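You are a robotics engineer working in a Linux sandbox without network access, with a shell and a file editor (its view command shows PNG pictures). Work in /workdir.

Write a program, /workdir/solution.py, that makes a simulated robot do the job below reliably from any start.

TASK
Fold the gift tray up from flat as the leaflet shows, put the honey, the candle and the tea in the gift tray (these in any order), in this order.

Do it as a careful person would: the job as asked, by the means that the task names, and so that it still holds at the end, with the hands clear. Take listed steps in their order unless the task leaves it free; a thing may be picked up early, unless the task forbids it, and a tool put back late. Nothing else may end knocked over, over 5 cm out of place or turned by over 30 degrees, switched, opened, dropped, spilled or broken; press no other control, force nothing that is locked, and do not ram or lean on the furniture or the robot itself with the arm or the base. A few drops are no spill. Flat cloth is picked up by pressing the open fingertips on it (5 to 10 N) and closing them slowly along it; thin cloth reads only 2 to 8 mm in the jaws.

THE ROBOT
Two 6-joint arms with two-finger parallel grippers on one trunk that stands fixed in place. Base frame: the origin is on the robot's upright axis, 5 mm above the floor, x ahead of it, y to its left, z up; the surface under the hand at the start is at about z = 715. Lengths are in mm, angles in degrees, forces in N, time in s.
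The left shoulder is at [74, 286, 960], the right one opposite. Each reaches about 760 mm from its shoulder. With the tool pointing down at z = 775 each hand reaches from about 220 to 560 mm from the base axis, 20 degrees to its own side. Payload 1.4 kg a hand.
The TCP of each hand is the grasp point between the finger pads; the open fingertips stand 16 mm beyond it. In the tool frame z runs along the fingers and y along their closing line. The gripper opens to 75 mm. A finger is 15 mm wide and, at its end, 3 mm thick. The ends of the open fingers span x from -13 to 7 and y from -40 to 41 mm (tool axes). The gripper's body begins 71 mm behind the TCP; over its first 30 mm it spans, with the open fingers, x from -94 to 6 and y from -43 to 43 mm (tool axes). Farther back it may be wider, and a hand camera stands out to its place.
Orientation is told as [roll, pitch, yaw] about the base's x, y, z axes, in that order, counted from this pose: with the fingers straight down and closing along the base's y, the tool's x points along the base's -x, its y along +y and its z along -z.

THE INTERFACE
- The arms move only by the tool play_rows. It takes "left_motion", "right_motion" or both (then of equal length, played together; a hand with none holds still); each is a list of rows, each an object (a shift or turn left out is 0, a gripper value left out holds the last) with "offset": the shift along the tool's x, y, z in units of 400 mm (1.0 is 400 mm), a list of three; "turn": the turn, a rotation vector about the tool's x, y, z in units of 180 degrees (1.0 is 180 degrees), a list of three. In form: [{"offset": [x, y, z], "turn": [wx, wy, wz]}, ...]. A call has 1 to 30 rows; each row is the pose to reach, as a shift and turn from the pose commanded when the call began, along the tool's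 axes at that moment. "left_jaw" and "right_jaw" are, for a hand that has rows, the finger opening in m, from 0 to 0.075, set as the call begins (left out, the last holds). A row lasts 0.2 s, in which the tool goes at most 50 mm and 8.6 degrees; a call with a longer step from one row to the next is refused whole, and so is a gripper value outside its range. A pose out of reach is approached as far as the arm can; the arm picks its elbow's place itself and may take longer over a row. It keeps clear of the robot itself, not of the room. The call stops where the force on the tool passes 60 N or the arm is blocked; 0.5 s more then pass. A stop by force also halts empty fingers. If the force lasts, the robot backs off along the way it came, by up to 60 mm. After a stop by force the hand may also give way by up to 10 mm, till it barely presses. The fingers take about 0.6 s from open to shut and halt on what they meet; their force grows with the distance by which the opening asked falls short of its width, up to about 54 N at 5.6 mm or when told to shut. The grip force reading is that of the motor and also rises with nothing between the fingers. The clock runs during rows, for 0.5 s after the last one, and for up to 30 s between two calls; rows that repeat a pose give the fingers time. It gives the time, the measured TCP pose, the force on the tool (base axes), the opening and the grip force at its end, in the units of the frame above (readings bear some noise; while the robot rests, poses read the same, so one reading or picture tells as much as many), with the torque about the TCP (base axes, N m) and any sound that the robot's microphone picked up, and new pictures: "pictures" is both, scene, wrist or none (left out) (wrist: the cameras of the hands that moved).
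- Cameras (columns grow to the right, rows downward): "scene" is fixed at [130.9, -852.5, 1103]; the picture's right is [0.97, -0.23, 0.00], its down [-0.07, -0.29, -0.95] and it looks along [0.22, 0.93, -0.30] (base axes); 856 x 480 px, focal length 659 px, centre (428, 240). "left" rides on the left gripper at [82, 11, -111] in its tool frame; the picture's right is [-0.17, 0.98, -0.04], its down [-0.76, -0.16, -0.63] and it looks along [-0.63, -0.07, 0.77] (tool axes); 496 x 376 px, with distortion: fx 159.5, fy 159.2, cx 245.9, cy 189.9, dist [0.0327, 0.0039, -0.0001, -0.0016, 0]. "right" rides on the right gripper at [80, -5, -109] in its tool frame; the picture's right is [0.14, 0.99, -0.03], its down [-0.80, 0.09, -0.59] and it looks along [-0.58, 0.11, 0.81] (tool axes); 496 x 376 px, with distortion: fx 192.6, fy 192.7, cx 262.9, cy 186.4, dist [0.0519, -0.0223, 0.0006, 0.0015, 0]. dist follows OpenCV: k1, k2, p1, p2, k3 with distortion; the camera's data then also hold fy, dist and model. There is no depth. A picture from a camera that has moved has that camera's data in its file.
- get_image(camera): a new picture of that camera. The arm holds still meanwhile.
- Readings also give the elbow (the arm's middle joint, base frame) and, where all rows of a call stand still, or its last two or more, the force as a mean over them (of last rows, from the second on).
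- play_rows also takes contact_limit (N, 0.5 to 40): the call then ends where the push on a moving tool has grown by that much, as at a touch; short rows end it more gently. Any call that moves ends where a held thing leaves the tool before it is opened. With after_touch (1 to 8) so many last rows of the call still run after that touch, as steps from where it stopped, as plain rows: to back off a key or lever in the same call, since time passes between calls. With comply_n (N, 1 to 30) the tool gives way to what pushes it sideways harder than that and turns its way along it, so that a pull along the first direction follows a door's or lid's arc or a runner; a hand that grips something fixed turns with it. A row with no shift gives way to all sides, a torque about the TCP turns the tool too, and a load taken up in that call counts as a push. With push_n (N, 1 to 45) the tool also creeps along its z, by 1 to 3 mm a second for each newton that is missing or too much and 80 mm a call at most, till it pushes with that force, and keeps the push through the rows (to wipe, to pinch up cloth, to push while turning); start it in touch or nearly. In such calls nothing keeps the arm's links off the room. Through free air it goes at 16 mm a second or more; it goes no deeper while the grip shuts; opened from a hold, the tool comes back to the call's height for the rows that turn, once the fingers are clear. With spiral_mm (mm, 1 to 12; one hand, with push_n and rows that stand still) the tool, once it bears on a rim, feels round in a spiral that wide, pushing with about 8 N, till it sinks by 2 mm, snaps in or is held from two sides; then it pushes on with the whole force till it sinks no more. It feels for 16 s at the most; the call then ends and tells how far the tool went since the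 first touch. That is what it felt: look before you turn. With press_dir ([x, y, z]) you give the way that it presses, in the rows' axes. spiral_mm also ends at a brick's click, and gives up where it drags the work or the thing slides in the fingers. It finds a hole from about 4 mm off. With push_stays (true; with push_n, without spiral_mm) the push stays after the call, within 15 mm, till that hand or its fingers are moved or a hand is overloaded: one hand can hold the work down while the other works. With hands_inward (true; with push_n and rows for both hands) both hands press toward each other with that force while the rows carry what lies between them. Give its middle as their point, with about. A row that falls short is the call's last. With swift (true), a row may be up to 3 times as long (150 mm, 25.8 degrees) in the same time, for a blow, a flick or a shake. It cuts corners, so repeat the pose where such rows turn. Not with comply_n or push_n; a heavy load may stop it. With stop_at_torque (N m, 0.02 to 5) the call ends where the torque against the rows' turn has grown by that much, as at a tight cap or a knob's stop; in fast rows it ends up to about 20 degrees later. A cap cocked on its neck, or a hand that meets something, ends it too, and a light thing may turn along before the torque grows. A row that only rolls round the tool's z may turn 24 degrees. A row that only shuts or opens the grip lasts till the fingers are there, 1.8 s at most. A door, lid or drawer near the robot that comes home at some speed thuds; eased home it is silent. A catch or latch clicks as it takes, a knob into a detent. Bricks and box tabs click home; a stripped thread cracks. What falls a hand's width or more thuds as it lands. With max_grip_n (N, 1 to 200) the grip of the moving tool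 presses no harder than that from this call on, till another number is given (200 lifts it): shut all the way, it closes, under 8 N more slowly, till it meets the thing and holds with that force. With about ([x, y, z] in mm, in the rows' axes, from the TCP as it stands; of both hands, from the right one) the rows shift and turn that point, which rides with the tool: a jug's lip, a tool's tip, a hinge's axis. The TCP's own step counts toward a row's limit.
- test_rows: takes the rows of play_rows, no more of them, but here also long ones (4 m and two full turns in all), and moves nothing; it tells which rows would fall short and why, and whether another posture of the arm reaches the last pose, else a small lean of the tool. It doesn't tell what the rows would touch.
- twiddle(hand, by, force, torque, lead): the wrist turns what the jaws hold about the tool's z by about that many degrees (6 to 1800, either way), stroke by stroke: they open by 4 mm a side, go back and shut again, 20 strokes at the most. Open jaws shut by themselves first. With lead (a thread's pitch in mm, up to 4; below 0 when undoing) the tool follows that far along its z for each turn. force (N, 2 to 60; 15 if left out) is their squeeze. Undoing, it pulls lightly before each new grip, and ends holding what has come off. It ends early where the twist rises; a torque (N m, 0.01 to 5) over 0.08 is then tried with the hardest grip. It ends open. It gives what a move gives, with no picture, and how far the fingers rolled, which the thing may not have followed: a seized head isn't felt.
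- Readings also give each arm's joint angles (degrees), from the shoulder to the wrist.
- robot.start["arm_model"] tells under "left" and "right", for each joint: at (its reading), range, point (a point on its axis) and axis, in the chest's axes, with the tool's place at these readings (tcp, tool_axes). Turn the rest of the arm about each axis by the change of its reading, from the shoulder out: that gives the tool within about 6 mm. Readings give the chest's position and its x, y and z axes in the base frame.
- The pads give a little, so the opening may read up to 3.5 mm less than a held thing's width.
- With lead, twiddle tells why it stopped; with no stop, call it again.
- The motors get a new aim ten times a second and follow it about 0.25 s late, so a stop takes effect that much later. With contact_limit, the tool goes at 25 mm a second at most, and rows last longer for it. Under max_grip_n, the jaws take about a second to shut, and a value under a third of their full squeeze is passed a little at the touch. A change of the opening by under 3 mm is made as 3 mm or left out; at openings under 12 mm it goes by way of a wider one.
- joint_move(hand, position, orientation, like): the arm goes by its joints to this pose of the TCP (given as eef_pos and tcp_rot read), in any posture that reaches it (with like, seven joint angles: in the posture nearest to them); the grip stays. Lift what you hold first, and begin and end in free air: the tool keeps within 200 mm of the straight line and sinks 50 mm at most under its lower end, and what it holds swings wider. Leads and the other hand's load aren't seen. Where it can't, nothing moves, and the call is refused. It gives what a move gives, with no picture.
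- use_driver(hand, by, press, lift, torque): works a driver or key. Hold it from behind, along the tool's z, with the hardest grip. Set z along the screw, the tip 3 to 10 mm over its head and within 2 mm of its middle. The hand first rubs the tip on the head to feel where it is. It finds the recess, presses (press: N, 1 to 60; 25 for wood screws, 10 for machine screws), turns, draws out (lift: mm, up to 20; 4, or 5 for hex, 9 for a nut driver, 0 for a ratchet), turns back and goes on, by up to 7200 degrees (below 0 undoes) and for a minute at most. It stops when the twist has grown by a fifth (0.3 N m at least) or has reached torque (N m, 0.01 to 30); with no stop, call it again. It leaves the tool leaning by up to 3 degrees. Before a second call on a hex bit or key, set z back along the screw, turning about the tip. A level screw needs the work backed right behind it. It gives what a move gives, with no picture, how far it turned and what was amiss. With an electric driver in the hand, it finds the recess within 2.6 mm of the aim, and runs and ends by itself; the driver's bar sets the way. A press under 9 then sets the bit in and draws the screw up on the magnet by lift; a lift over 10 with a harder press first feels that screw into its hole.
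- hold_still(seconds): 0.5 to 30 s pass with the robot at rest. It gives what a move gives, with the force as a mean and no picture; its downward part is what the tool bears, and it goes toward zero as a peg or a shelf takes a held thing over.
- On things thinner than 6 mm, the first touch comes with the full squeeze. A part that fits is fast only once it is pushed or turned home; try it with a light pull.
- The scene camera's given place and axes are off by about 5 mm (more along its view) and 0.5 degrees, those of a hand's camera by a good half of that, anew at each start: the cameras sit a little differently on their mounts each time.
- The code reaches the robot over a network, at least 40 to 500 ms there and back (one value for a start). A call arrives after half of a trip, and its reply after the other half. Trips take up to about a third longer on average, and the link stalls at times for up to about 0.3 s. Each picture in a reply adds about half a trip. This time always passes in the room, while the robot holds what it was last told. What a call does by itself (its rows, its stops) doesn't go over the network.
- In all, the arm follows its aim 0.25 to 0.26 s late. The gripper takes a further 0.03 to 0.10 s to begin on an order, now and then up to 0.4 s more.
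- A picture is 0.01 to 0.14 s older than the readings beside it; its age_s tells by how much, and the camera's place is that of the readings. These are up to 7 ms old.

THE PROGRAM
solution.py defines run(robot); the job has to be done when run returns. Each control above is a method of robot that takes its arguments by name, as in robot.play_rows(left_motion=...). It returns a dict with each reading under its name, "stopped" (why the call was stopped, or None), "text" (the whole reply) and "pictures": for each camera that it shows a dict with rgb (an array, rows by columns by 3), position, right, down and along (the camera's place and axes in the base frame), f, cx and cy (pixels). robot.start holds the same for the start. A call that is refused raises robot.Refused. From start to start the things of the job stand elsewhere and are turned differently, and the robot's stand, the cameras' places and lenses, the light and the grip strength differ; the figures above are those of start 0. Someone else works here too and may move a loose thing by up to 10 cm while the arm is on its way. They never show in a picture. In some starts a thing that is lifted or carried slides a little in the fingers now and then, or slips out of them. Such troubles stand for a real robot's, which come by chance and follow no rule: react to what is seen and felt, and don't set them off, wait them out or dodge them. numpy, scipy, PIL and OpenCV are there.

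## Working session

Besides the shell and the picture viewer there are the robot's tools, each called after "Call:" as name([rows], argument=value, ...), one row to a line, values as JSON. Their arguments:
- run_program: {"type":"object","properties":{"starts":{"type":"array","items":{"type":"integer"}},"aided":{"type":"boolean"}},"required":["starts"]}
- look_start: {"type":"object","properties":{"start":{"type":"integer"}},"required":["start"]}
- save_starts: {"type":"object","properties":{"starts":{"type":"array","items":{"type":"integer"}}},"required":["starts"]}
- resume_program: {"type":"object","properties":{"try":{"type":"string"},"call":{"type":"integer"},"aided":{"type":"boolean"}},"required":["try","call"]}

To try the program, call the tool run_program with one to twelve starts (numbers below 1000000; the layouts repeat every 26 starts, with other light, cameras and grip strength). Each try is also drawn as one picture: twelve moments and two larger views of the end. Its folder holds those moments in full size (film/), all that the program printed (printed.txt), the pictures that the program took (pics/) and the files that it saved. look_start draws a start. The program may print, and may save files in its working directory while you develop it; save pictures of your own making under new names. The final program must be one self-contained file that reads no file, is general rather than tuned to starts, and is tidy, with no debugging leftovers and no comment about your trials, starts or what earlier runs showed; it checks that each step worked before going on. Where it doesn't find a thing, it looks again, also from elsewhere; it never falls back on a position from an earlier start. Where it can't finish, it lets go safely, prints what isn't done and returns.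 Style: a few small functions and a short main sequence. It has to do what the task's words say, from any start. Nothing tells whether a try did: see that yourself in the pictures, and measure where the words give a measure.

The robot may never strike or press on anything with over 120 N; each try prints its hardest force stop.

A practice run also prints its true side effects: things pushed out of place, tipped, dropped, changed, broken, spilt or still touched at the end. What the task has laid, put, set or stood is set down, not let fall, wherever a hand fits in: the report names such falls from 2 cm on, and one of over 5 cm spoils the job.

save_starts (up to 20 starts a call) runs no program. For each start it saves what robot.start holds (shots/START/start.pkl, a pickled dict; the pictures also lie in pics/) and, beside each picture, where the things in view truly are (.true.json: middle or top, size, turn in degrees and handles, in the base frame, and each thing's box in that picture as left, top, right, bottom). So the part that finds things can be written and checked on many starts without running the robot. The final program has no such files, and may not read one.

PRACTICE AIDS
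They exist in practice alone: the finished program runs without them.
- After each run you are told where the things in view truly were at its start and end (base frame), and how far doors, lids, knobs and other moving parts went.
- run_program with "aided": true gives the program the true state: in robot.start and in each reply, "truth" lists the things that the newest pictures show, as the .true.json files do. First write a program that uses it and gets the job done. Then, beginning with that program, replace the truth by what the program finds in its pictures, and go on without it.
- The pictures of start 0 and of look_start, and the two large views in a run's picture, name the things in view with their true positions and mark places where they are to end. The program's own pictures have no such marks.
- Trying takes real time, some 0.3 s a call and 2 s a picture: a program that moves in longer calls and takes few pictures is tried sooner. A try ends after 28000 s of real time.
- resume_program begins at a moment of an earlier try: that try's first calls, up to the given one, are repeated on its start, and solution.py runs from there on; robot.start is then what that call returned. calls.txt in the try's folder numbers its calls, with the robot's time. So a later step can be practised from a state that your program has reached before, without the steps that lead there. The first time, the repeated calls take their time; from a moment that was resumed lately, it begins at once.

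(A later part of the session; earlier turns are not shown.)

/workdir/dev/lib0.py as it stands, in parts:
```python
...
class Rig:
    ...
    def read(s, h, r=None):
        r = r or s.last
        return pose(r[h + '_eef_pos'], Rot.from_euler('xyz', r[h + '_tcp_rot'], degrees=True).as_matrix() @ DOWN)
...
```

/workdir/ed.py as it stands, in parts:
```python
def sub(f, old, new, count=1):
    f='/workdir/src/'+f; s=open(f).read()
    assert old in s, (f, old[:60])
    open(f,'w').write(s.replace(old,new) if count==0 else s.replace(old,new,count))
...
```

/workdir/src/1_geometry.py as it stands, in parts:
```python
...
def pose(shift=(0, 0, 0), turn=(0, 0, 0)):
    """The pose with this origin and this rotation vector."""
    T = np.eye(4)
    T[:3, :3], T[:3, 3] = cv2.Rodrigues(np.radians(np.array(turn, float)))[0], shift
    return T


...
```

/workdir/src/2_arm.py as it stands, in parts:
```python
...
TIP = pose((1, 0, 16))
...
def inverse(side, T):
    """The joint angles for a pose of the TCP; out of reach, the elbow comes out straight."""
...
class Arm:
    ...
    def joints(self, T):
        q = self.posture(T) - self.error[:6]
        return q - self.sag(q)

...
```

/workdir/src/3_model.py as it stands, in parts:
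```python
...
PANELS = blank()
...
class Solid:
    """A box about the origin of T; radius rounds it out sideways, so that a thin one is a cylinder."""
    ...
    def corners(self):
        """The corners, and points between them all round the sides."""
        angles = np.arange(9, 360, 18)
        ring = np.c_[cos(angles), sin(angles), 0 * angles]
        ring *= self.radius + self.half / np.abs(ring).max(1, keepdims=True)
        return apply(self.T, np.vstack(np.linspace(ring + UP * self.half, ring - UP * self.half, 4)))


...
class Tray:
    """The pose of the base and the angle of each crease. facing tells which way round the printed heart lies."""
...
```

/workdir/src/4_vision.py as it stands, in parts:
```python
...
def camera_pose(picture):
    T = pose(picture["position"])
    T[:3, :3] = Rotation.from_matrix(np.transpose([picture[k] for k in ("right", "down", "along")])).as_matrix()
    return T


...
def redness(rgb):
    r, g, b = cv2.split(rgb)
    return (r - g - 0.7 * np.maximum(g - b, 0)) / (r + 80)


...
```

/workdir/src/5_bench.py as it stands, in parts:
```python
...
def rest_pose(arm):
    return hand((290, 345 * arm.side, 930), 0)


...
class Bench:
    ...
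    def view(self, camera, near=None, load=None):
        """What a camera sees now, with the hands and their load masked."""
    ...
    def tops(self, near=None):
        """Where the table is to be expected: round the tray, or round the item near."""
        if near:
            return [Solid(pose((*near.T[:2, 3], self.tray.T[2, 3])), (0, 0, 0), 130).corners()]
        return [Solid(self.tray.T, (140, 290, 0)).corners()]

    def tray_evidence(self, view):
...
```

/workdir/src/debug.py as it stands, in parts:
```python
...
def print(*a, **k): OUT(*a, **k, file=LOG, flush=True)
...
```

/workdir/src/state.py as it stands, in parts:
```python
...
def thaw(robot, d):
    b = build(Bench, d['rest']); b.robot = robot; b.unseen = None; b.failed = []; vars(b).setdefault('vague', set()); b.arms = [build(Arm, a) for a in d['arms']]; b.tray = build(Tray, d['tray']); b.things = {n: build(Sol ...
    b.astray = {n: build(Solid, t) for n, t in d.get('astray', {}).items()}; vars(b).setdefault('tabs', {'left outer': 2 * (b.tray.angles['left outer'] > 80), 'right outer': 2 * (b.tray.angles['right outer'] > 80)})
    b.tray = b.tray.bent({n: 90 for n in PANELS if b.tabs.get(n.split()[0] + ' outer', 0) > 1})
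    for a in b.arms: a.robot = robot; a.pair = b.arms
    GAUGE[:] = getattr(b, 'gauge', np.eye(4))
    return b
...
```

```bash
cd /workdir && cat src/8_pack.py src/9_main.py && cat c11.py && cat src/state.py && cat dev/exp_loop.py
```

```text
# ---------------------------------------------------------------- packing

GRIPS = {"honey": 13, "candle": 13, "tea": 1.15}
SLANTS = (0, -15, 15, -30, 30, -40, -50, -58)
BERTHS = np.array([(-24, 56), (-24, -56), (24, 0)])


def pick_stroke(bench, name, heading, tilt, slack):
    """Take an item by its sides, a little below its top, and lift it."""
    item = bench.things[name]
    footing, height = item.footing(), np.ptp(item.corners()[:, 2])
    T = footing @ pose((0, 0, max(22, height - 22)), (0, 0, heading)) @ hand((0, 0, 0), 0, (tilt, 0)) @ pose((3, 0, 14))
    width = np.ptp(item.corners() @ T[:3, 1])
    wide, before = min(75, width + slack), T @ pose((0, 0, -45))
    return [Key(raised(before, 40), wide), Key(before, wide), Key(T, wide, exact=True),
            Key(raised(before, 40), width, load=item.moved(inv(T) @ item.T))]


def put_stroke(held, spot, heading, tray):
    """Set the item of the key held down in the tray, press it lightly on the base and let go."""
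    hold = inv(held.load.moved(held.T @ held.load.T).footing()) @ held.T
    T = tray.T @ pose((*spot, 3), (0, 0, heading + 90 - bearing(hold[:3, 1]))) @ hold
    wide, laden = min(75, held.width + 16), partial(Key, width=held.width, load=held.load)
    return [laden(raised(T, 75)), laden(raised(T, 40), rest=0), laden(raised(T, 16), exact=True),
            laden(raised(T, -2), push=-2 * UP, speed=25, rest=2),
            Key(raised(T, -2), wide, rest=3), Key(raised(T, 30), wide, rest=0, speed=40),
            Key(raised(T, max(80, 112 + (tray.T - T)[2, 3])), wide)]


def plan_put(bench, name, arm, held):
    shifts = [(0, 0), (10, 0), (-10, 0), (0, 8), (0, -8), (0, 25), (0, -25), (48, 0), (-48, 0)]
    options = [(norm(shift) / 80, arm, partial(put_stroke, held, berth + shift, heading))
               for berth, shift, heading in product(BERTHS, shifts, range(-135, 136, 15))
               if (np.abs(berth + shift) < (36, 70)).all()]
    return bench.choose(options, bench.tray, [name])[2](bench.tray)


def plan_pick(bench, name):
    """The best hold on an item, judged by taking it and by putting it in the tray."""
    def transfer(arm, heading, tilt, slack, _):
        keys = pick_stroke(bench, name, heading, tilt, slack)
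        hold = arm, tilt, 0 if item.round() else heading
        if hold not in puts and arm.margin(keys[-1].T) >= 0:
            puts[hold] = plan_put(bench, name, arm, keys[-1])
        return keys + puts.get(hold, [])

    item, options, puts = bench.things[name], [], {}
    for arm, heading, tilt, slack in product(bench.arms, range(0, 360, 15 if item.round() else 90), SLANTS, (34, 18)):
        width = pick_stroke(bench, name, heading, tilt, slack)[-1].width
        cost = abs(tilt) / 100 + width / 50 + 9 * (width > 62) - slack / 80 + distance(arm.foot, item.T) / 2000
        options.append((cost, arm, partial(transfer, arm, heading, tilt, slack)))
    return bench.choose(options, bench.tray, [name])


def refit(bench, view, name):
    """Refit an item to the view; if it is not where it was thought to be, it has gone astray."""
    item = bench.things.pop(name)
    fitted, error = fit_item([item_evidence(view, item, bench.things.values())], item, False)
    if error < 0.2 and distance(item.T, fitted.T) < 25:
        bench.things[name] = fitted
        bench.vague.discard(name)
    else:
        bench.astray[name] = item


def round_up(bench):
    """Find the items that have gone astray, looking first where they were last."""
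    for name, item in list(bench.astray.items()):
        arm = min(bench.arms, key=lambda arm: distance(arm.foot, item.T))
        bench.park(bench.other(arm))
        with suppress(Setback):
            inspect(bench, arm)
        views = [bench.view(arm.name)]
        for heading, aside in ((30, 40), (-30, -40)):
            bench.hover(arm, np.r_[item.T[:2, 3] + (0, aside), bench.tray.T[2, 3]], 170, heading)
            views.append(bench.view(arm.name))
        bench.things[name] = search(bench, item, views)
        del bench.astray[name]


def take(bench, name):
    """Pick an item up; gives the arm and the keys that it went through."""
    clearance, arm, stroke = plan_pick(bench, name)
    if clearance < -TIGHT:
        raise Setback("there is no room to take the " + name)
    bench.park(bench.other(arm))
    bench.release(arm)
    bench.travel(arm, stroke(bench.tray)[0])
    for stage in (slice(0, 2), slice(1, 3)):
        refit(bench, bench.view(arm.name, near=bench.things[name]), name)
        if bench.astray:
            raise Setback("the %s has moved" % name)
        keys = stroke(bench.tray)[:4]
        if bench.choose([(0, arm, stroke)], bench.tray, [name])[0] < min(0, clearance - 0.1):
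            raise Setback("the %s needs another hold" % name)
        arm.follow(keys[stage])
    bench.astray[name] = bench.things.pop(name)
    arm.close_on(keys[-1].width, GRIPS[name])
    arm.follow(keys[-1:])
    if not arm.holds():
        raise Setback("the %s is not in the jaws" % name)
    return arm, keys


def carry(bench, name):
    """Take one item to the tray and see that it, and all that were there, are in it."""
    arm, pick = take(bench, name)
    held = pick[-1]
    try:
        bench.travel(arm, plan_put(bench, name, arm, held)[0])
        track(bench, arm, load=held.load)
        put = plan_put(bench, name, arm, held)
        bench.travel(arm, put[0])
    except Setback:
        bench.astray[name] = held.load.moved(arm.here() @ held.load.T)
        if arm.holds():  # set it back where it stood
            bench.travel(arm, held)
            arm.follow([Key(pick[-2].T, held.width, load=held.load)] + pick[-2::-1])
        raise
    arm.follow(put[1:4])
    bench.astray[name] = held.load.moved(raised(put[3].T, 2) @ held.load.T)
    arm.follow(put[4:])
    bench.things[name] = bench.astray.pop(name)
    inspect(bench, arm)
    view = bench.view(arm.name)
    for packed in [name for name in GRIPS if name not in unpacked(bench)]:
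        refit(bench, view, packed)


def unpacked(bench):
    def inside(item):
        return (np.abs(apply(inv(bench.tray.T), item.T[:3, 3])[:2]) < (54, 82)).all()

    return [name for name in GRIPS if name in bench.astray or not inside(bench.things[name])]


def pack_next(bench):
    """Of the items that stand free, take the one that needs the most tilt: it needs the most room in the tray."""
    def rank(name):
        clearance, _, stroke = plan_pick(bench, name)
        return min(clearance, 0.5), round(stroke(bench.tray)[0].T[2, 2], 2)

    round_up(bench)
    if unpacked(bench):
        carry(bench, max(unpacked(bench), key=rank))


def pack(bench):
    repeat(bench, partial(pack_next, bench), lambda: not unpacked(bench), 12, "put all three items in the tray")


# ---------------------------------------------------------------- the job

def withdraw(bench):
    """Take both hands clear of the work."""
    for arm in sorted(bench.arms, key=lambda arm: arm.push.any()) * 2:
        with suppress(Setback, bench.robot.Refused):
            bench.recover()
            bench.park(arm)


def run(robot):
    bench = Bench(robot)
    try:
        repeat(bench, partial(survey, bench), lambda: bench.brink is not None, 3, "find the tray and the three items")
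        fold_tray(bench)
        pack(bench)
        print("Done: the tray is folded and the honey, the candle and the tea are in it.")
    except GivenUp as step:
        print("Not done: could not %s; the steps after it are left undone." % step)
    withdraw(bench)
import sys,json,glob,pickle
src=''.join(open(f).read() for f in sorted(glob.glob('/workdir/src/[1-9]_*.py')))+open('/workdir/src/state.py').read()
exec(src)
class R: pass
d,n,truth=pickle.load(open('runs/132_start76/s300.pkl','rb')); b=thaw(R(),d)
print(b.tray.T[:3,3],GAUGE[:3,3])
A=dict.fromkeys(PANELS,0); A.update({'front wall':90,'back wall':90,'left front ear':-31,'right front ear':-28,'left back ear':-21,'right back ear':-21})
b.tray=Tray(pose((370,-47,b.tray.T[2,3]),(0,0,-3)),A,b.tray.facing)
out=[]
for k in ['320_left','341_left','327_left']:
    p=json.load(open('runs/131_start76/pics/%s.json'%k)); p['rgb']=cv2.imread('runs/131_start76/pics/%s.png'%k)[...,::-1]
    a=b.arms[0]; a.q=inverse(1,camera_pose(p)@inv(a.mount)@inv(TIP)); a.push=np.zeros(6); a.width=0
    o=b.arms[1]; o.q=o.joints(rest_pose(o)); o.push=np.zeros(6)
    b.robot.get_image=lambda camera: {'pictures':{camera:p}}
    v=b.view('left'); e=b.tray_evidence(v)
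    t=fit_tray(e,b.tray,(15,15,1.5,.5,.5,6),{n:3 for n in A if A[n]},(4,2,1)); print(k,tray_misfit(e,t),t.T[:3,3])
    m=tray_miss(e,t,1).reshape(v.red.shape)
    out.append(np.hstack([v.rgb[...,::-1],np.dstack([v.red*255]*3),np.dstack([-m*255,v.hidden*80,m*255])]).clip(0,255))
cv2.imwrite('/tmp/m.png',cv2.resize(np.vstack(out[:1]),None,fx=0.9,fy=0.9))

import pickle, traceback, time, copy
np.set_printoptions(precision=1, suppress=True, linewidth=220)
GAUGE = np.eye(4)
def freeze(b):
    b.gauge = GAUGE
    return copy.deepcopy(dict(arms=[{k: v for k, v in vars(a).items() if k not in ('robot', 'reply', 'pair')} for a in b.arms], tray=vars(b.tray), things={n: vars(t) for n, t in b.things.items()}, astray={n: vars(t) for n, t in b.astray.items()},
                rest={k: v for k, v in vars(b).items() if k not in ('robot', 'arms', 'tray', 'things', 'astray', 'unseen', 'failed')}))
def build(c, d):
    o = c.__new__(c); vars(o).update(copy.deepcopy(d)); return o
def thaw(robot, d):
    b = build(Bench, d['rest']); b.robot = robot; b.unseen = None; b.failed = []; vars(b).setdefault('vague', set()); b.arms = [build(Arm, a) for a in d['arms']]; b.tray = build(Tray, d['tray']); b.things = {n: build(Solid, t) for n, t in d['things'].items()}
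    b.astray = {n: build(Solid, t) for n, t in d.get('astray', {}).items()}; vars(b).setdefault('tabs', {'left outer': 2 * (b.tray.angles['left outer'] > 80), 'right outer': 2 * (b.tray.angles['right outer'] > 80)})
    b.tray = b.tray.bent({n: 90 for n in PANELS if b.tabs.get(n.split()[0] + ' outer', 0) > 1})
    for a in b.arms: a.robot = robot; a.pair = b.arms
    GAUGE[:] = getattr(b, 'gauge', np.eye(4))
    return b
def true_tray(T):
    t = T['gift tray']; flip = t['yaw'] > 0
    sw = {'left': 'right', 'right': 'left', 'front': 'back', 'back': 'front'} if flip else {}
    sw.update(outer='outer wall', top='wall top', inner='inner wall')
    return Tray(pose(np.array(t['centre']) - [0, 0, 1.5], (0, 0, (t['yaw'] + 180) % 180 - 90)), {n: T.get(' '.join(sw.get(w, w) for w in n.split()), {'now': 0})['now'] for n in PANELS}, 1 - 2 * flip)
def true_item(T, n):
    t = T[n]; h = np.array(t['size']) / 2; F = pose(t['centre'], (0, 0, t['yaw']))
    return Solid(F, h) if n == 'tea' else Solid(F, (0, 0, h[2]), h[0])
def short(n): return ''.join(w[0] for w in n.split()).upper()
def P(T): return '(%d,%d,%d)' % (T[0, 3], T[1, 3], round(bearing(T[:3, 0])))
def tray_report(tray, T):
    t = true_tray(T); D = inv(GAUGE @ t.T) @ tray.T
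    return '%s d%s %.1f tilt%d ' % (P(t.T), D[:3, 3], bearing(D[:3, 0]), T['gift tray']['tilt']) + ' '.join('%s=%d%+d' % (short(n), a, round(tray.angles[n] - a)) for n, a in t.angles.items() if abs(a) > 1 or abs(tray.angles[n]) > 1)
def item_report(s, T, n):
    if n not in T: return '%s %s %s r%d' % (n, P(s.T), s.half * 2, s.radius)
    t = true_item(T, n)
    return '%s %s d%s size%s r%.1f yaw%d tilt%d' % (n, P(t.T), (s.T - GAUGE @ t.T)[:3, 3], 2 * (s.half - t.half), s.radius - t.radius, (bearing(s.T[:3, 0]) - bearing(t.T[:3, 0]) + 90) % 180 - 90 if n == 'tea' else 0, T[n]['tilt'])
def experiment(b):
    turns = cycle(list(b.tabs))
    print(b.tabs)
    try: repeat(b, partial(close_end, b, turns), lambda: not open_ends(b), 4, "close both ends")
    except GivenUp as e: print('Not done', e)
```

```bash
cd /workdir && cat src/4_vision.py; cat runs/131_start76/printed.txt; ls runs/131_start76/pics | grep png | tail -20
```

```text
# ---------------------------------------------------------------- seeing

CELL = 5
GRID = np.dstack(np.mgrid[50:900:CELL, -700:700:CELL])
JAR, CARTON = Solid(np.eye(4), (0, 0, 33), 23), Solid(np.eye(4), (27.5, 20, 37.5))


def camera_pose(picture):
    T = pose(picture["position"])
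    T[:3, :3] = Rotation.from_matrix(np.transpose([picture[k] for k in ("right", "down", "along")])).as_matrix()
    return T


def blur(image, sigma):
    return cv2.GaussianBlur(np.float32(image), (0, 0), sigma)


def ramp(value, low, high):
    return np.clip((value - low) / (high - low), 0, 1)


def redness(rgb):
    r, g, b = cv2.split(rgb)
    return (r - g - 0.7 * np.maximum(g - b, 0)) / (r + 80)


def greenness(rgb):
    r, g, b = cv2.split(rgb)
    return (g - np.maximum(r, b)) / (g + 80)


class View:
    """An undistorted picture from the pose T. covers hide parts of it; the patches tops are mostly table and card."""

    def __init__(self, picture, T, covers, tops):
        self.T = T
        self.K = np.array([[picture["f"], 0, picture["cx"] - 0.5],
                           [0, picture.get("fy", picture["f"]), picture["cy"] - 0.5], [0, 0, 1]])
        rgb, distortion = np.float32(picture["rgb"]), np.float64(picture.get("dist", [0] * 5))
        rgb = cv2.undistort(np.dstack([rgb, np.ones_like(rgb[..., 0])]), self.K, distortion)
        self.rgb, self.size = rgb[..., :3], np.array(rgb.shape[1::-1])
        self.hidden = np.maximum(rgb[..., 3] < 0.99, self.draw([(P, 1) for P in covers]))
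        self.sort_colours(tops)

    def sort_colours(self, tops):
        """Balance the colours so that the table is grey, then rate each pixel from 0 to 1 for each colour."""
        top = self.draw([(P, 1) for P in tops]) > self.hidden
        top |= top.sum() < 2000
        red = redness(self.rgb)
        table = top & (red < max(0.6 * np.percentile(red[top], 90), np.percentile(red[top], 10), 0.17))
        self.balanced = self.rgb * np.float32(65 / (1 + np.median(self.rgb[table], axis=0)))
        r, g, b = cv2.split(self.balanced)
        red = redness(self.balanced)
        self.red = ramp(red / np.median(np.r_[red[top & (red > 0.1)], [0.25] * 200]), 0.2, 0.8)
        self.green = ramp(greenness(self.rgb), 0.04, 0.1)
        self.yellow = ramp(((r + g) / 2 - b) / (g + 80), 0.12, 0.26) * (1 - self.red) * (1 - self.green)
        self.bright = ramp(g, 90, 125) * (1 - self.red)

    def colour_of(self, item):
        """The round items are yellow and the box is green."""
        return self.yellow if item.radius else self.green

    def pixels(self, P):
        return (P / np.maximum(P[..., 2:], 1)) @ self.K[:2].T

    def draw(self, shapes, scale=1):
        """Paint (convex body, value) pairs as the camera would see them, at 1 / scale of its size."""
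        size, M = self.size // scale, inv(self.T)
        canvas = np.zeros(3 * size[::-1], np.uint8)
        for points, value in shapes:
            P = apply(M, points)
            if P[:, 2].min() < 5:
                a, b = P[P[:, 2] >= 5][:, None], P[P[:, 2] < 5]
                P = np.vstack([a[:, 0], *(a + (b - a) * (a[..., 2:] - 5) / (a[..., 2:] - b[:, 2:]))])
            if len(P):
                corners = np.int32((self.pixels(P) + 0.5) * 24 / scale - 3.5)
                cv2.fillConvexPoly(canvas, cv2.convexHull(corners), int(255 * value), shift=3)
        return cv2.resize(canvas, size.tolist(), interpolation=cv2.INTER_AREA) / np.float32(255)

    def shows(self, points):
        """How far each point is in sight, from 0 to 1."""
        uv = np.float32(np.clip(self.pixels(apply(inv(self.T), points)), -9, 9999))
        return cv2.remap(np.float32(1 - self.hidden), uv[None], None, cv2.INTER_LINEAR)[0]

    def overhead(self, image, z):
        """The image laid out on the level z of the grid, and where that is in sight."""
        P = apply(inv(self.T), np.dstack([GRID, np.full(GRID.shape[:2], z)]))
        seen = np.float32(np.dstack([image * (1 - self.hidden), 1 - self.hidden]))
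        return cv2.remap(seen, np.float32(np.clip(self.pixels(P), -9, 9999)), None, cv2.INTER_LINEAR)


class Evidence:
    """What a view says about where a thing shows: not where it is hidden, nor where look-alikes are."""

    def __init__(self, view, seen, hidden, alike, maybe=0):
        self.view = view
        low = seen * (1 - view.hidden) * (1 - view.draw([(P, 1) for P in alike]))
        high = np.minimum(1, seen + maybe + view.hidden + view.draw([(P, 1) for P in hidden]))
        self.bounds = {s: [blur(cv2.resize(np.float32(b), (view.size // s).tolist(), interpolation=cv2.INTER_AREA), 1)
                           for b in (low, high)] for s in (1, 2, 4, 8)}

    def miss(self, shapes, scale):
        drawn = blur(self.view.draw(shapes, scale), 1)
        return (drawn - np.clip(drawn, *self.bounds[scale])).ravel()


def refine(miss, spread, scales):
    """The changes (mm or degrees, expected within spread) that make miss(changes, scale) least, coarse to fine."""
    x, prior = np.zeros(len(spread)), 6 / np.square(spread)
    for scale in scales:
        for _ in range(6):
            J = np.array([miss(x + d, scale) - miss(x - d, scale) for d in np.eye(len(x)) * scale / 2]) / scale
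            step = np.linalg.solve(J @ J.T + np.diag(prior), J @ miss(x, scale) + prior * x)
            x -= step
            if np.abs(step).max() < 0.25 * scale:
                break
    return x


def tray_miss(evidence, tray, scale):
    return evidence.miss(tray.shapes(evidence.view.T[:3, 3]), scale)


def best_tray(evidence, trays, scale):
    return min(trays, key=lambda tray: norm(tray_miss(evidence, tray, scale)))


def fit_tray(evidence, tray, spread, creases, scales):
    """Fit the tray's pose and the creases, each given with its spread."""
    def changed(x):
        return tray.moved(tray.T @ twist(x)).bent({n: tray.angles[n] + d for n, d in zip(creases, x[6:])})

    return changed(refine(lambda x, s: tray_miss(evidence, changed(x), s), [*spread, *creases.values()], scales))


def seek_creases(evidence, tray, name):
    """The likeliest angles of a panel that has been worked on and of those that hang on it."""
    if "outer" in name:
        grid = product(range(0, 101, 10), range(0, 91, 15), (0, 30, 60, 90, 110))
    elif "ear" in name:
        grid = product(range(-50, 125, 4))
    else:  # a hard crease bends a wall's ears back
        grid = [(a, b, b) for a in range(0, 105, 4) for b in range(0, -49 if a > 75 else -1, -8)]
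    return best_tray(evidence, (tray.bent(dict(zip(family(name), angles))) for angles in grid), 2)


def seek_tray(evidence, tray, reach, swivel):
    """The tray's likeliest place within this shift and turn."""
    shifts, turns = np.arange(-reach, reach + 1, 30), np.arange(-swivel, swivel + 1, 15)
    return best_tray(evidence, (tray.moved(tray.T @ pose((x, y, 0), (0, 0, a)))
                                for x, y, a in product(shifts, shifts, turns)), 8)


def misfit(view, shapes, miss):
    """The share of a thing's image and its near surround that disagrees with the picture."""
    drawn = view.draw(shapes, 2)
    in_sight = 1 - cv2.resize(np.float32(view.hidden), drawn.shape[::-1])
    return np.square(miss)[blur(drawn, 3).ravel() > 0.02].sum() / (1 + (drawn * in_sight).sum())


def tray_misfit(evidence, tray):
    return misfit(evidence.view, tray.shapes(evidence.view.T[:3, 3]), tray_miss(evidence, tray, 2))


def level(T):
    return pose(T[:3, 3], (0, 0, bearing(T[:3, 0])))


def mean_map(views, colour, heights):
    """How much of the colour the views show, on average, over each cell of the grid."""
    total = sum(view.overhead(colour(view), z) for view in views for z in heights) / len(heights)
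    return total[..., 0] / (total[..., 1] + 0.5)


def find_leaflet(views, tray):
    """The leaflet as a slab that leans back from its foot, the bright edge behind the tray."""
    card = [(Solid(tray.T, (120, 215, 0), 35).corners(), 1)]
    paper = mean_map(views, lambda view: view.bright + view.red * (1 - view.draw(card)), [tray.T[2, 3]])
    found = []
    for angle in range(-60, 61, 2):
        F = pose(tray.T[:3, 3], (0, 0, angle))
        P = apply(F, np.stack(np.mgrid[90:330:CELL, -550:550:CELL, 0:1], -1)[:, :, 0])
        cells = np.float32(P[..., 1::-1] - GRID[0, 0, ::-1]) / CELL
        turned = cv2.remap(np.float32(paper), cells, None, cv2.INTER_LINEAR)
        strip, side = cv2.blur(turned, (420 // CELL, 3)), cv2.blur(turned, (5, 9))
        ends = np.roll(side, 39, 1) + np.roll(side, -39, 1) - np.roll(side, 46, 1) - np.roll(side, -46, 1)
        score = (np.roll(strip, -2, 0) - np.roll(strip, 2, 0) + 0.2 * np.roll(ends, -5, 0))[4:-6, 50:-50]
        found.append((score.max(), angle, *P[4:-6, 50:-50].reshape(-1, 3)[score.argmax()]))
    _, angle, *foot = max(found)
    return Solid(pose(foot, (0, 0, angle)) @ pose(turn=(0, 36.7, 0)) @ pose((1, 0, 146)), (10, 218, 152))


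def look_alikes(item, others):
    return [thing.corners() for thing in others if thing.radius and item.radius]


def item_evidence(view, item, others):
    """An item shows its colour, or is bright where it is labelled or gleams."""
    bodies = [thing.corners() for thing in others]
    return Evidence(view, view.colour_of(item), bodies, look_alikes(item, others), view.bright)


def item_miss(evidence, item, scale):
    """All of the colour has to lie on the item and all of its top has to show it; its sides may be labelled or dark."""
    P = item.corners()
    whole, top = (evidence.miss([(points, 1)], scale) for points in (P, P[P[:, 2] > P[:, 2].max() - 5]))
    return np.minimum(whole, 0.3 * whole) + 0.7 * np.maximum(top, 0)


def fit_item(evidences, item, loose):
    """Fit an item's place and turn, and if loose the size of a standing one; gives the item and its misfit."""
    def changed(x):
        grown = np.r_[x, 0, 0, 0][3:6] / 2
        T = footing @ pose((x[0], x[1], grown[2]), (0, 0, 3 * x[2] * (not item.round()))) @ inv(footing) @ item.T
        return Solid(T, item.half + UP * grown, item.radius + grown[0]) if item.radius else Solid(T, item.half + grown)

    def miss(x, scale):
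        return np.concatenate([item_miss(e, changed(x), scale) for e in evidences]) / len(evidences) ** 0.5

    footing = item.footing()
    item = changed(refine(miss, (30, 30, 10, 2, 0.7, 3)[:6 if loose else 3], (4, 2, 1)))
    return item, np.median([misfit(e.view, [(item.corners(), 1)], item_miss(e, item, 2)) for e in evidences])


def plainness(views, item):
    """The share of an item that shows its own colour in these views."""
    masks = [view.draw([(item.corners(), 1)]) * (1 - view.hidden) for view in views]
    coloured = sum((mask * view.colour_of(item)).sum() for mask, view in zip(masks, views))
    return coloured / sum(mask.sum() for mask in masks)


def find_item(views, model, others, tray, limit):
    """An item like model that is none of the others and misfits by less than limit, or None.

    A new one stands upright and is of unknown size; one that has been seen before may lie on its side.
    """
    def colour(view):
        return view.colour_of(model) * (1 - view.draw([(P, 1) for P in look_alikes(model, others)]))

    def error(guess, scale=2):
        return sum(norm(item_miss(e, guess, scale)) ** 2 for e in evidences)

    def fitted(posture, foot):
        for _ in range(2):
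            guess = min((model.postures(pose(foot, (0, 0, a)))[posture] for a in range(0, 180, 20)), key=error)
            fit = fit_item(evidences, guess, new)
            foot = fit[0].footing()[:3, 3]
        return fit

    z, new = tray.T[2, 3], model in (JAR, CARTON)
    votes = mean_map(views, colour, z + np.array([20, 40, 55]))
    score = (blur(votes, 2) - 2 * blur(votes, 14)) * (norm(GRID, axis=2) < 850)
    for _ in range(4):
        cell = np.unravel_index(score.argmax(), score.shape)
        body = model.postures(pose((*GRID[cell], z)))[0].corners()
        evidences = [item_evidence(view, model, others) for view in views if view.shows(body).mean() > 0.6]
        if score[cell] > (0.2 if new else 0.08) and evidences:
            fits = [fitted(posture, (*GRID[cell], z)) for posture in range(1 if new else 2 if model.radius else 3)]
            item, share = min(fits, key=lambda fit: error(fit[0], 1))
            sized = np.abs(item.half - model.half).max() * new < 10 and abs(item.radius - model.radius) < 6
            if share < limit and sized:
                return item
        score[norm(GRID - GRID[cell], axis=2) < 50] = 0
    return None


Trying again to fold the left front ear: the tray does not look as expected
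Trying again to fold the left front ear: the tray does not look as expected
Trying again to fold the left front ear: the tray does not look as expected
Trying again to fold the left front ear: the tray does not look as expected
Trying again to fold the left front ear: the tray does not look as expected
Not done: could not fold the left front ear; the steps after it are left undone.
243_left.png
255_right.png
271_right.png
278_right.png
288_left.png
304_left.png
309_right.png
320_left.png
327_left.png
330_right.png
341_left.png
348_left.png
351_right.png
361_left.png
367_left.png
370_right.png
380_left.png
386_left.png
389_right.png
399_left.png
```

```bash
cd /workdir && sed -i 's#s300.pkl#s307.pkl#' c11.py && python3 c11.py
```

```text
[383.1 -48.5 733.8] [-5.1 -3.8  4.4]
320_left 0.10307391 [364.5 -54.4 735.1]
341_left 0.1903374 [364.3 -54.1 735.6]
327_left 0.011380338 [364.  -53.6 733.5][ WARN:0@1.884] global loadsave.cpp:1063 imwrite_ Unsupported depth image for selected encoder is fallbacked to CV_8U.
```

View /tmp/m.png

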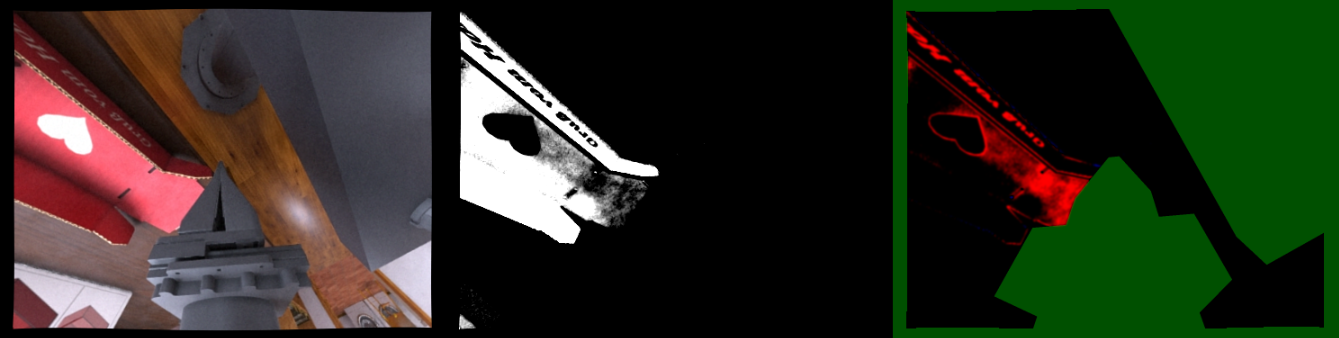

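```bash
cd /workdir && cat >> c11.py <<'EOF'
p=json.load(open('runs/131_start76/pics/320_left.json')); p['rgb']=cv2.imread('runs/131_start76/pics/320_left.png')[...,::-1]
a=b.arms[0]; a.q=inverse(1,camera_pose(p)@inv(a.mount)@inv(TIP)); v=b.view('left')
for x,y in [(40,110),(120,180),(140,185),(170,205),(200,220),(75,150),(60,200),(100,120),(130,290),(60,330),(250,130),(330,235),(380,300)]:
    print((x,y),v.rgb[y-2:y+3,x-2:x+3].mean((0,1)),v.balanced[y-2:y+3,x-2:x+3].mean((0,1)),'%.2f %.2f %.2f'%(redness(v.rgb)[y-2:y+3,x-2:x+3].mean(),redness(v.balanced)[y-2:y+3,x-2:x+3].mean(),v.red[y-2:y+3,x-2:x+3].mean()))
EOF
python3 c11.py 2>/dev/null
```

```text
[383.1 -48.5 733.8] [-5.1 -3.8  4.4]
320_left 0.10307391 [364.5 -54.4 735.1]
341_left 0.1903374 [364.3 -54.1 735.6]
327_left 0.011380338 [364.  -53.6 733.5]
(40, 110) [254.2  91.2 110. ] [207.9 152.2 357.9] 0.49 0.19 0.99
(120, 180) [254.5 103.2 123.9] [208.2 172.2 403.4] 0.45 0.13 0.61
(140, 185) [253.8 100.4 120.7] [207.6 167.4 393. ] 0.46 0.14 0.72
(170, 205) [252.9 117.  139.1] [206.9 195.1 452.7] 0.41 0.04 0.03
(200, 220) [253.8 113.8 136.9] [207.6 189.7 445.8] 0.42 0.06 0.14
(75, 150) [254.1 254.2 254. ] [207.9 424.  826.8] -0.00 -0.75 0.00
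(60, 200) [123.8  26.4  33.9] [101.3  44.1 110.4] 0.48 0.32 1.00
(100, 120) [99.5 31.8 31.9] [ 81.4  53.  103.7] 0.38 0.19 0.85
(130, 290) [126.4 100.7 100. ] [103.4 168.  325.6] 0.12 -0.35 0.00
(60, 330) [225.5 215.6 230.7] [184.5 359.5 750.9] 0.03 -0.66 0.00
(250, 130) [65.7 38.6 21.6] [53.7 64.4 70.2] 0.10 -0.08 0.00
(330, 235) [199.  178.1 191.2] [162.8 297.  622.4] 0.07 -0.55 0.00
(380, 300) [136.1  82.4  68.5] [111.4 137.5 223. ] 0.20 -0.14 0.00
```

```bash
cd /workdir && cat ed.py && PYTHONPATH=. python3 - <<'EOF'
from ed import *
sub('5_bench.py','''        """Where the table is to be expected: round the tray, or round the item near."""
        if near:
            return [Solid(pose((*near.T[:2, 3], self.tray.T[2, 3])), (0, 0, 0), 130).corners()]
        return [Solid(self.tray.T, (140, 290, 0)).corners()]
''','''        """Where the table is to be expected: round the tray, or round the item near, and behind the brink."""
        P = Solid(self.tray.T, (140, 290, 0)).corners()
        if near:
            P = Solid(pose((*near.T[:2, 3], self.tray.T[2, 3])), (0, 0, 0), 130).corners()
        if self.brink is not None:
            P -= np.outer(np.minimum(0, P @ self.brink[:3] + self.brink[3]), self.brink[:3])
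        return [P]
''')
EOF
python3 c11.py 2>/dev/null; grep -n "def corners" -A12 src/3_model.py
```

```text
def sub(f, old, new, count=1):
    f='/workdir/src/'+f; s=open(f).read()
    assert old in s, (f, old[:60])
    open(f,'w').write(s.replace(old,new) if count==0 else s.replace(old,new,count))
def cut(f, start, end, new):
    f='/workdir/src/'+f; s=open(f).read(); a=s.index(start); b=s.index(end,a) if end else len(s)
    open(f,'w').write(s[:a]+new+s[b:])
[383.1 -48.5 733.8] [-5.1 -3.8  4.4]
320_left 0.026317548 [367.  -54.9 733. ]
341_left 0.0193366 [366.2 -54.5 733.5]
327_left 0.006235475 [364.2 -52.9 734.4]
(40, 110) [254.2  91.2 110. ] [65.6 31.8 37.5] 0.49 0.23 1.00
(120, 180) [254.5 103.2 123.9] [65.7 36.  42.2] 0.45 0.20 1.00
(140, 185) [253.8 100.4 120.7] [65.5 35.  41.1] 0.46 0.21 1.00
(170, 205) [252.9 117.  139.1] [65.3 40.8 47.4] 0.41 0.17 1.00
(200, 220) [253.8 113.8 136.9] [65.5 39.7 46.7] 0.42 0.18 1.00
(75, 150) [254.1 254.2 254. ] [65.6 88.7 86.6] -0.00 -0.17 0.00
(60, 200) [123.8  26.4  33.9] [31.9  9.2 11.6] 0.48 0.20 1.00
(100, 120) [99.5 31.8 31.9] [25.7 11.1 10.9] 0.38 0.13 0.80
(130, 290) [126.4 100.7 100. ] [32.6 35.1 34.1] 0.12 -0.03 0.00
(60, 330) [225.5 215.6 230.7] [58.2 75.2 78.6] 0.03 -0.12 0.00
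(250, 130) [65.7 38.6 21.6] [17.  13.5  7.3] 0.10 -0.01 0.00
(330, 235) [199.  178.1 191.2] [51.3 62.1 65.2] 0.07 -0.08 0.00
(380, 300) [136.1  82.4  68.5] [35.1 28.8 23.3] 0.20 0.02 0.00
82:    def corners(self):
83-        """The corners, and points between them all round the sides."""
84-        angles = np.arange(9, 360, 18)
85-        ring = np.c_[cos(angles), sin(angles), 0 * angles]
86-        ring *= self.radius + self.half / np.abs(ring).max(1, keepdims=True)
87-        return apply(self.T, np.vstack(np.linspace(ring + UP * self.half, ring - UP * self.half, 4)))
88-
89-
90-def box_round(T, points):
91-    return Solid(T @ pose((points.min(0) + points.max(0)) / 2), np.ptp(points, axis=0) / 2)
92-
93-
94-TRUNK = Solid(pose((-19, 0, 825)), (181, 434, 31))  # the cross beam that carries the arms
```

```bash
cd /workdir && cat > c12.py <<'EOF'
import sys,json,glob,pickle,re
src=''.join(open(f).read() for f in sorted(glob.glob('/workdir/src/[1-9]_*.py')))+open('/workdir/src/state.py').read()
src=src.replace("        self.balanced = self.rgb","        self.ref=np.median(self.rgb[table], axis=0); self.n=table.sum()\n        self.balanced = self.rgb")
exec(src)
class R: pass
run=sys.argv[1]
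S=sorted((int(re.findall(r's(\d+)\.pkl',f)[0]),f) for f in glob.glob('runs/%s/s[0-9]*.pkl'%run))
for f in sorted(glob.glob('runs/%s/pics/*t.json'%run)):
    k=f.split('/')[-1][:-5]; n=int(k.split('_')[0]); cam=k.split('_')[1]
    s=[x for x in S if x[0]>=n] or S[-1:]
    d,_,truth=pickle.load(open(s[0][1],'rb')); b=thaw(R(),d)
    p=json.load(open(f)); p['rgb']=cv2.imread(f[:-4]+'png')[...,::-1]
    i=cam=='right'; a=b.arms[i]; a.q=inverse(a.side,camera_pose(p)@inv(a.mount)@inv(TIP)); a.push=np.zeros(6); a.width=0
    o=b.arms[1-i]; o.q=o.joints(rest_pose(o)); o.push=np.zeros(6)
    b.robot.get_image=lambda camera: {'pictures':{camera:p}}
    v=b.view(cam); b.brink=None; w=b.view(cam)
    print(k,v.ref.astype(int),v.n,w.ref.astype(int),w.n)
EOF
python3 c12.py 132_start76 | grep left | head -60
```

```text
000_left [122  94  90] 7647 [123  94  90] 8374
013_left [103  79  76] 7742 [104  79  75] 8463
018_left [103  76  69] 19095 [102  75  69] 20352
020_left [126  93  86] 11766 [123  90  82] 13858
023_left [94 68 63] 23792 [94 68 63] 23792
025_left [109  80  73] 14864 [106  77  70] 17975
028_left [123  92  87] 21596 [122  90  83] 23975
030_left [100  74  70] 6197 [100  73  70] 6359
033_left [110  79  71] 25065 [110  79  71] 25065
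058_left [137 112 113] 5249 [134 108 107] 6445
168_left [76 55 49] 11284 [93 69 64] 20675
182_left [111  79  68] 26541 [106  75  66] 30398
266_left [131  94  84] 13378 [96 67 56] 43201
299_left [138 104  99] 6349 [78 53 41] 23941
344_left [134 104 101] 4824 [61 40 21] 20594
351_left [95 71 68] 12678 [83 55 48] 37670
353_left [105  78  75] 15815 [95 66 60] 24058
361_left [100  76  75] 21180 [83 66 60] 40435
367_left [125  91  83] 14254 [94 63 54] 48994
389_left [124  91  85] 13392 [80 53 42] 41633
414_left [139 112 113] 11210 [100  74  77] 20580
431_left [130 105 106] 11416 [101  73  81] 20845
465_left [139 110 107] 11903 [93 67 58] 37348
476_left [132 106 104] 12094 [87 63 56] 31013
492_left [126  99  94] 12240 [87 64 59] 35053
524_left [105  78  74] 24255 [82 62 59] 41324
531_left [135 104 100] 26794 [128  93  85] 39386
570_left [135 108 109] 18709 [122  96  93] 27948
584_left [115  83  74] 21727 [100  72  64] 38098
586_left [103  76  69] 33464 [91 66 59] 56499
639_left [85 66 64] 22092 [74 54 50] 37219
730_left [109  86  84] 16168 [97 66 57] 31737
791_left [129  98  92] 18764 [111  77  69] 33840
804_left [116  87  80] 23670 [101  67  58] 51672
860_left [124  95  89] 20988 [119  88  82] 27273
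863_left [119  91  86] 26819 [113  84  77] 34400
882_left [103  73  66] 23554 [92 65 58] 39540
892_left [118  88  81] 26101 [103  70  61] 54594
893_left [125  93  86] 26120 [110  74  65] 54631
```

```bash
cd /workdir && cat > c13.py <<'EOF'
import sys,json,glob,pickle
src=''.join(open(f).read() for f in sorted(glob.glob('/workdir/src/[1-9]_*.py')))+open('/workdir/src/state.py').read()
src=src.replace("        self.balanced = self.rgb","        self.ref=np.median(self.rgb[table], axis=0); self.table=table; self.top=top\n        self.balanced = self.rgb")
exec(src)
class R: pass
d,n,truth=pickle.load(open('runs/132_start76/s307.pkl','rb')); b=thaw(R(),d)
A=dict.fromkeys(PANELS,0); A.update({'front wall':90,'back wall':90,'left front ear':-31,'right front ear':-28,'left back ear':-21,'right back ear':-21})
b.tray=Tray(pose((365,-53,b.tray.T[2,3]),(0,0,-3)),A,b.tray.facing)
out=[]; print(b.brink)
for k in ['320_left','327_left']:
    p=json.load(open('runs/131_start76/pics/%s.json'%k)); p['rgb']=cv2.imread('runs/131_start76/pics/%s.png'%k)[...,::-1]
    a=b.arms[0]; a.q=inverse(1,camera_pose(p)@inv(a.mount)@inv(TIP)); a.push=np.zeros(6); a.width=0
    o=b.arms[1]; o.q=o.joints(rest_pose(o)); o.push=np.zeros(6)
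    b.robot.get_image=lambda camera: {'pictures':{camera:p}}
    v=b.view('left'); print(v.ref,v.table.sum(),v.top.sum())
    out.append(np.hstack([v.rgb[...,::-1],v.rgb[...,::-1]*v.table[...,None]+(v.top&~v.table)[...,None]*np.array([80,0,0])]).clip(0,255))
cv2.imwrite('/tmp/m.png',np.uint8(np.vstack(out)))
EOF
python3 c13.py
```

```text
[   1.    -0.1    0.  -321.4]
[252.4 220.5 226.6] 3241 23824
[122.   89.3  82. ] 8699 22744
```

View /tmp/m.png

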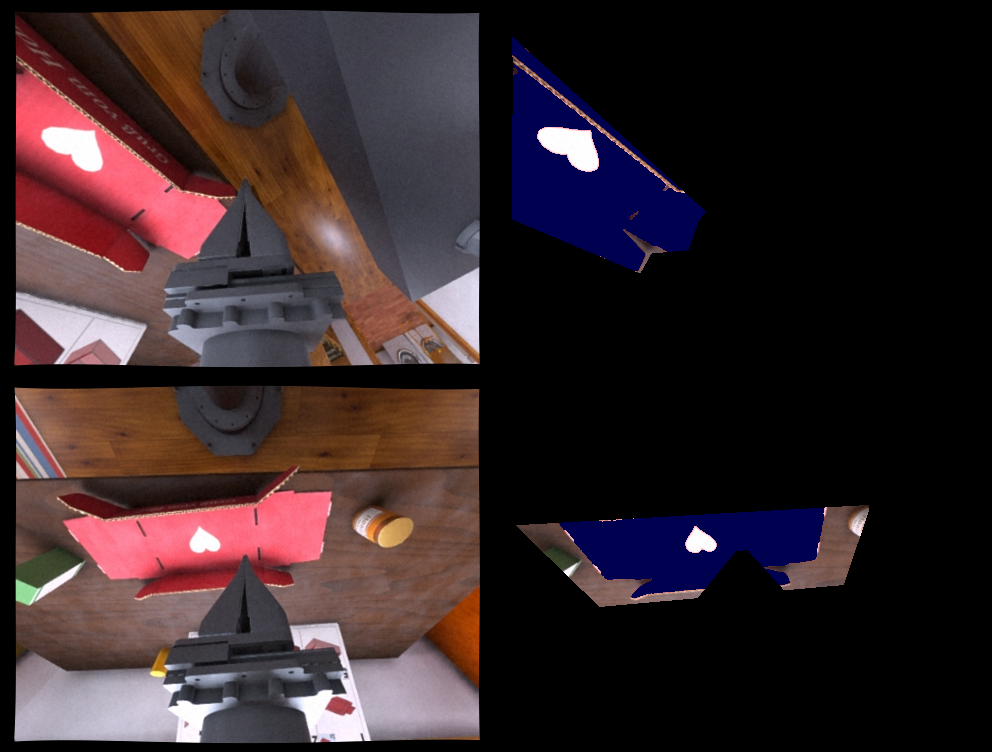

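```bash
cd /workdir && PYTHONPATH=. python3 - <<'EOF'
from ed import *
sub('5_bench.py','''            P -= np.outer(np.minimum(0, P @ self.brink[:3] + self.brink[3]), self.brink[:3])
''','''            depth = P @ self.brink[:3] + self.brink[3]
            P += np.outer(np.maximum(-depth, max(0, 140 - depth.mean())), self.brink[:3])
''')
EOF
python3 c13.py; python3 c11.py 2>/dev/null | head -4;  python3 c12.py 132_start76 | awk 'NR%2==0' | cut -c1-70
```

```text
[   1.    -0.1    0.  -321.4]
[134.9 108.8 109.5] 8265 28682
[126.2  94.8  88.9] 11589 25175
[383.1 -48.5 733.8] [-5.1 -3.8  4.4]
320_left 0.015115642 [366.3 -54.6 733.4]
341_left 0.0123077715 [365.8 -54.3 733.6]
327_left 0.0062638368 [364.2 -52.9 734.4]
000_right [99 71 63] 10299 [97 70 62] 11162
018_left [103  76  69] 19095 [102  75  69] 20352
023_left [94 68 63] 23792 [94 68 63] 23792
028_left [123  92  87] 21596 [122  90  83] 23975
033_left [110  79  71] 25065 [110  79  71] 25065
040_right [104  80  73] 16196 [104  80  73] 16196
045_right [101  79  72] 26970 [100  77  71] 28094
050_right [86 60 50] 8022 [85 60 50] 8336
058_left [137 112 113] 5249 [134 108 107] 6445
085_right [93 67 58] 30722 [89 64 55] 35192
107_right [88 63 55] 30128 [84 60 51] 35116
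126_right [82 58 48] 32236 [74 52 42] 40190
146_right [97 69 57] 34389 [88 62 51] 42439
164_right [89 65 53] 46093 [83 59 48] 53803
182_left [117  83  72] 31115 [106  75  66] 30398
206_right [113  87  79] 22200 [101  71  60] 17921
226_right [112  86  76] 28217 [104  75  65] 21452
243_right [100  76  67] 27044 [93 67 58] 21139
263_right [101  78  69] 29146 [94 68 59] 25875
278_right [97 77 74] 25743 [56 43 43] 21345
299_left [137 108 106] 13449 [78 53 41] 23941
327_right [99 79 73] 40315 [79 66 65] 41768
344_left [135 108 109] 8512 [61 40 21] 20594
353_left [119  91  89] 27661 [95 66 60] 24058
367_left [127  94  87] 16871 [94 63 54] 48994
384_right [76 61 60] 25453 [67 47 40] 58591
401_right [99 76 70] 36872 [83 61 54] 25329
414_left [140 114 115] 19961 [100  74  77] 20580
434_right [101  78  73] 33143 [92 72 69] 25200
454_right [109  85  79] 32839 [94 68 59] 28135
476_left [136 110 109] 16464 [87 63 56] 31013
492_left [132 104 100] 14405 [87 64 59] 35053
531_left [137 107 105] 34814 [128  93  85] 39386
553_right [103  82  78] 16505 [91 72 68] 21032
565_right [107  85  81] 15764 [77 65 67] 20783
584_left [118  85  77] 19651 [100  72  64] 38098
595_right [95 72 66] 38423 [84 63 55] 43739
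639_left [98 77 76] 25853 [74 54 50] 37219
662_right [89 69 66] 41458 [67 51 47] 57629
710_right [95 73 69] 43143 [84 62 56] 59637
726_right [103  80  74] 32977 [92 66 58] 54550
741_right [106  82  75] 34972 [97 70 59] 53214
791_left [130 100  96] 28886 [111  77  69] 33840
807_right [94 71 64] 43076 [90 65 56] 39623
822_right [71 51 44] 15053 [88 74 69] 178998
846_right [80 59 55] 17364 [84 64 59] 11915
857_right [121  95  87] 39574 [110  79  64] 67139
863_left [125 100 100] 40556 [113  84  77] 34400
892_left [121  92  86] 23699 [103  70  61] 54594
906_right [99 78 73] 32467 [98 76 71] 31009
943_right [107  84  79] 31687 [98 78 64] 30410
954_right [101  80  73] 46233 [92 66 57] 73743
```

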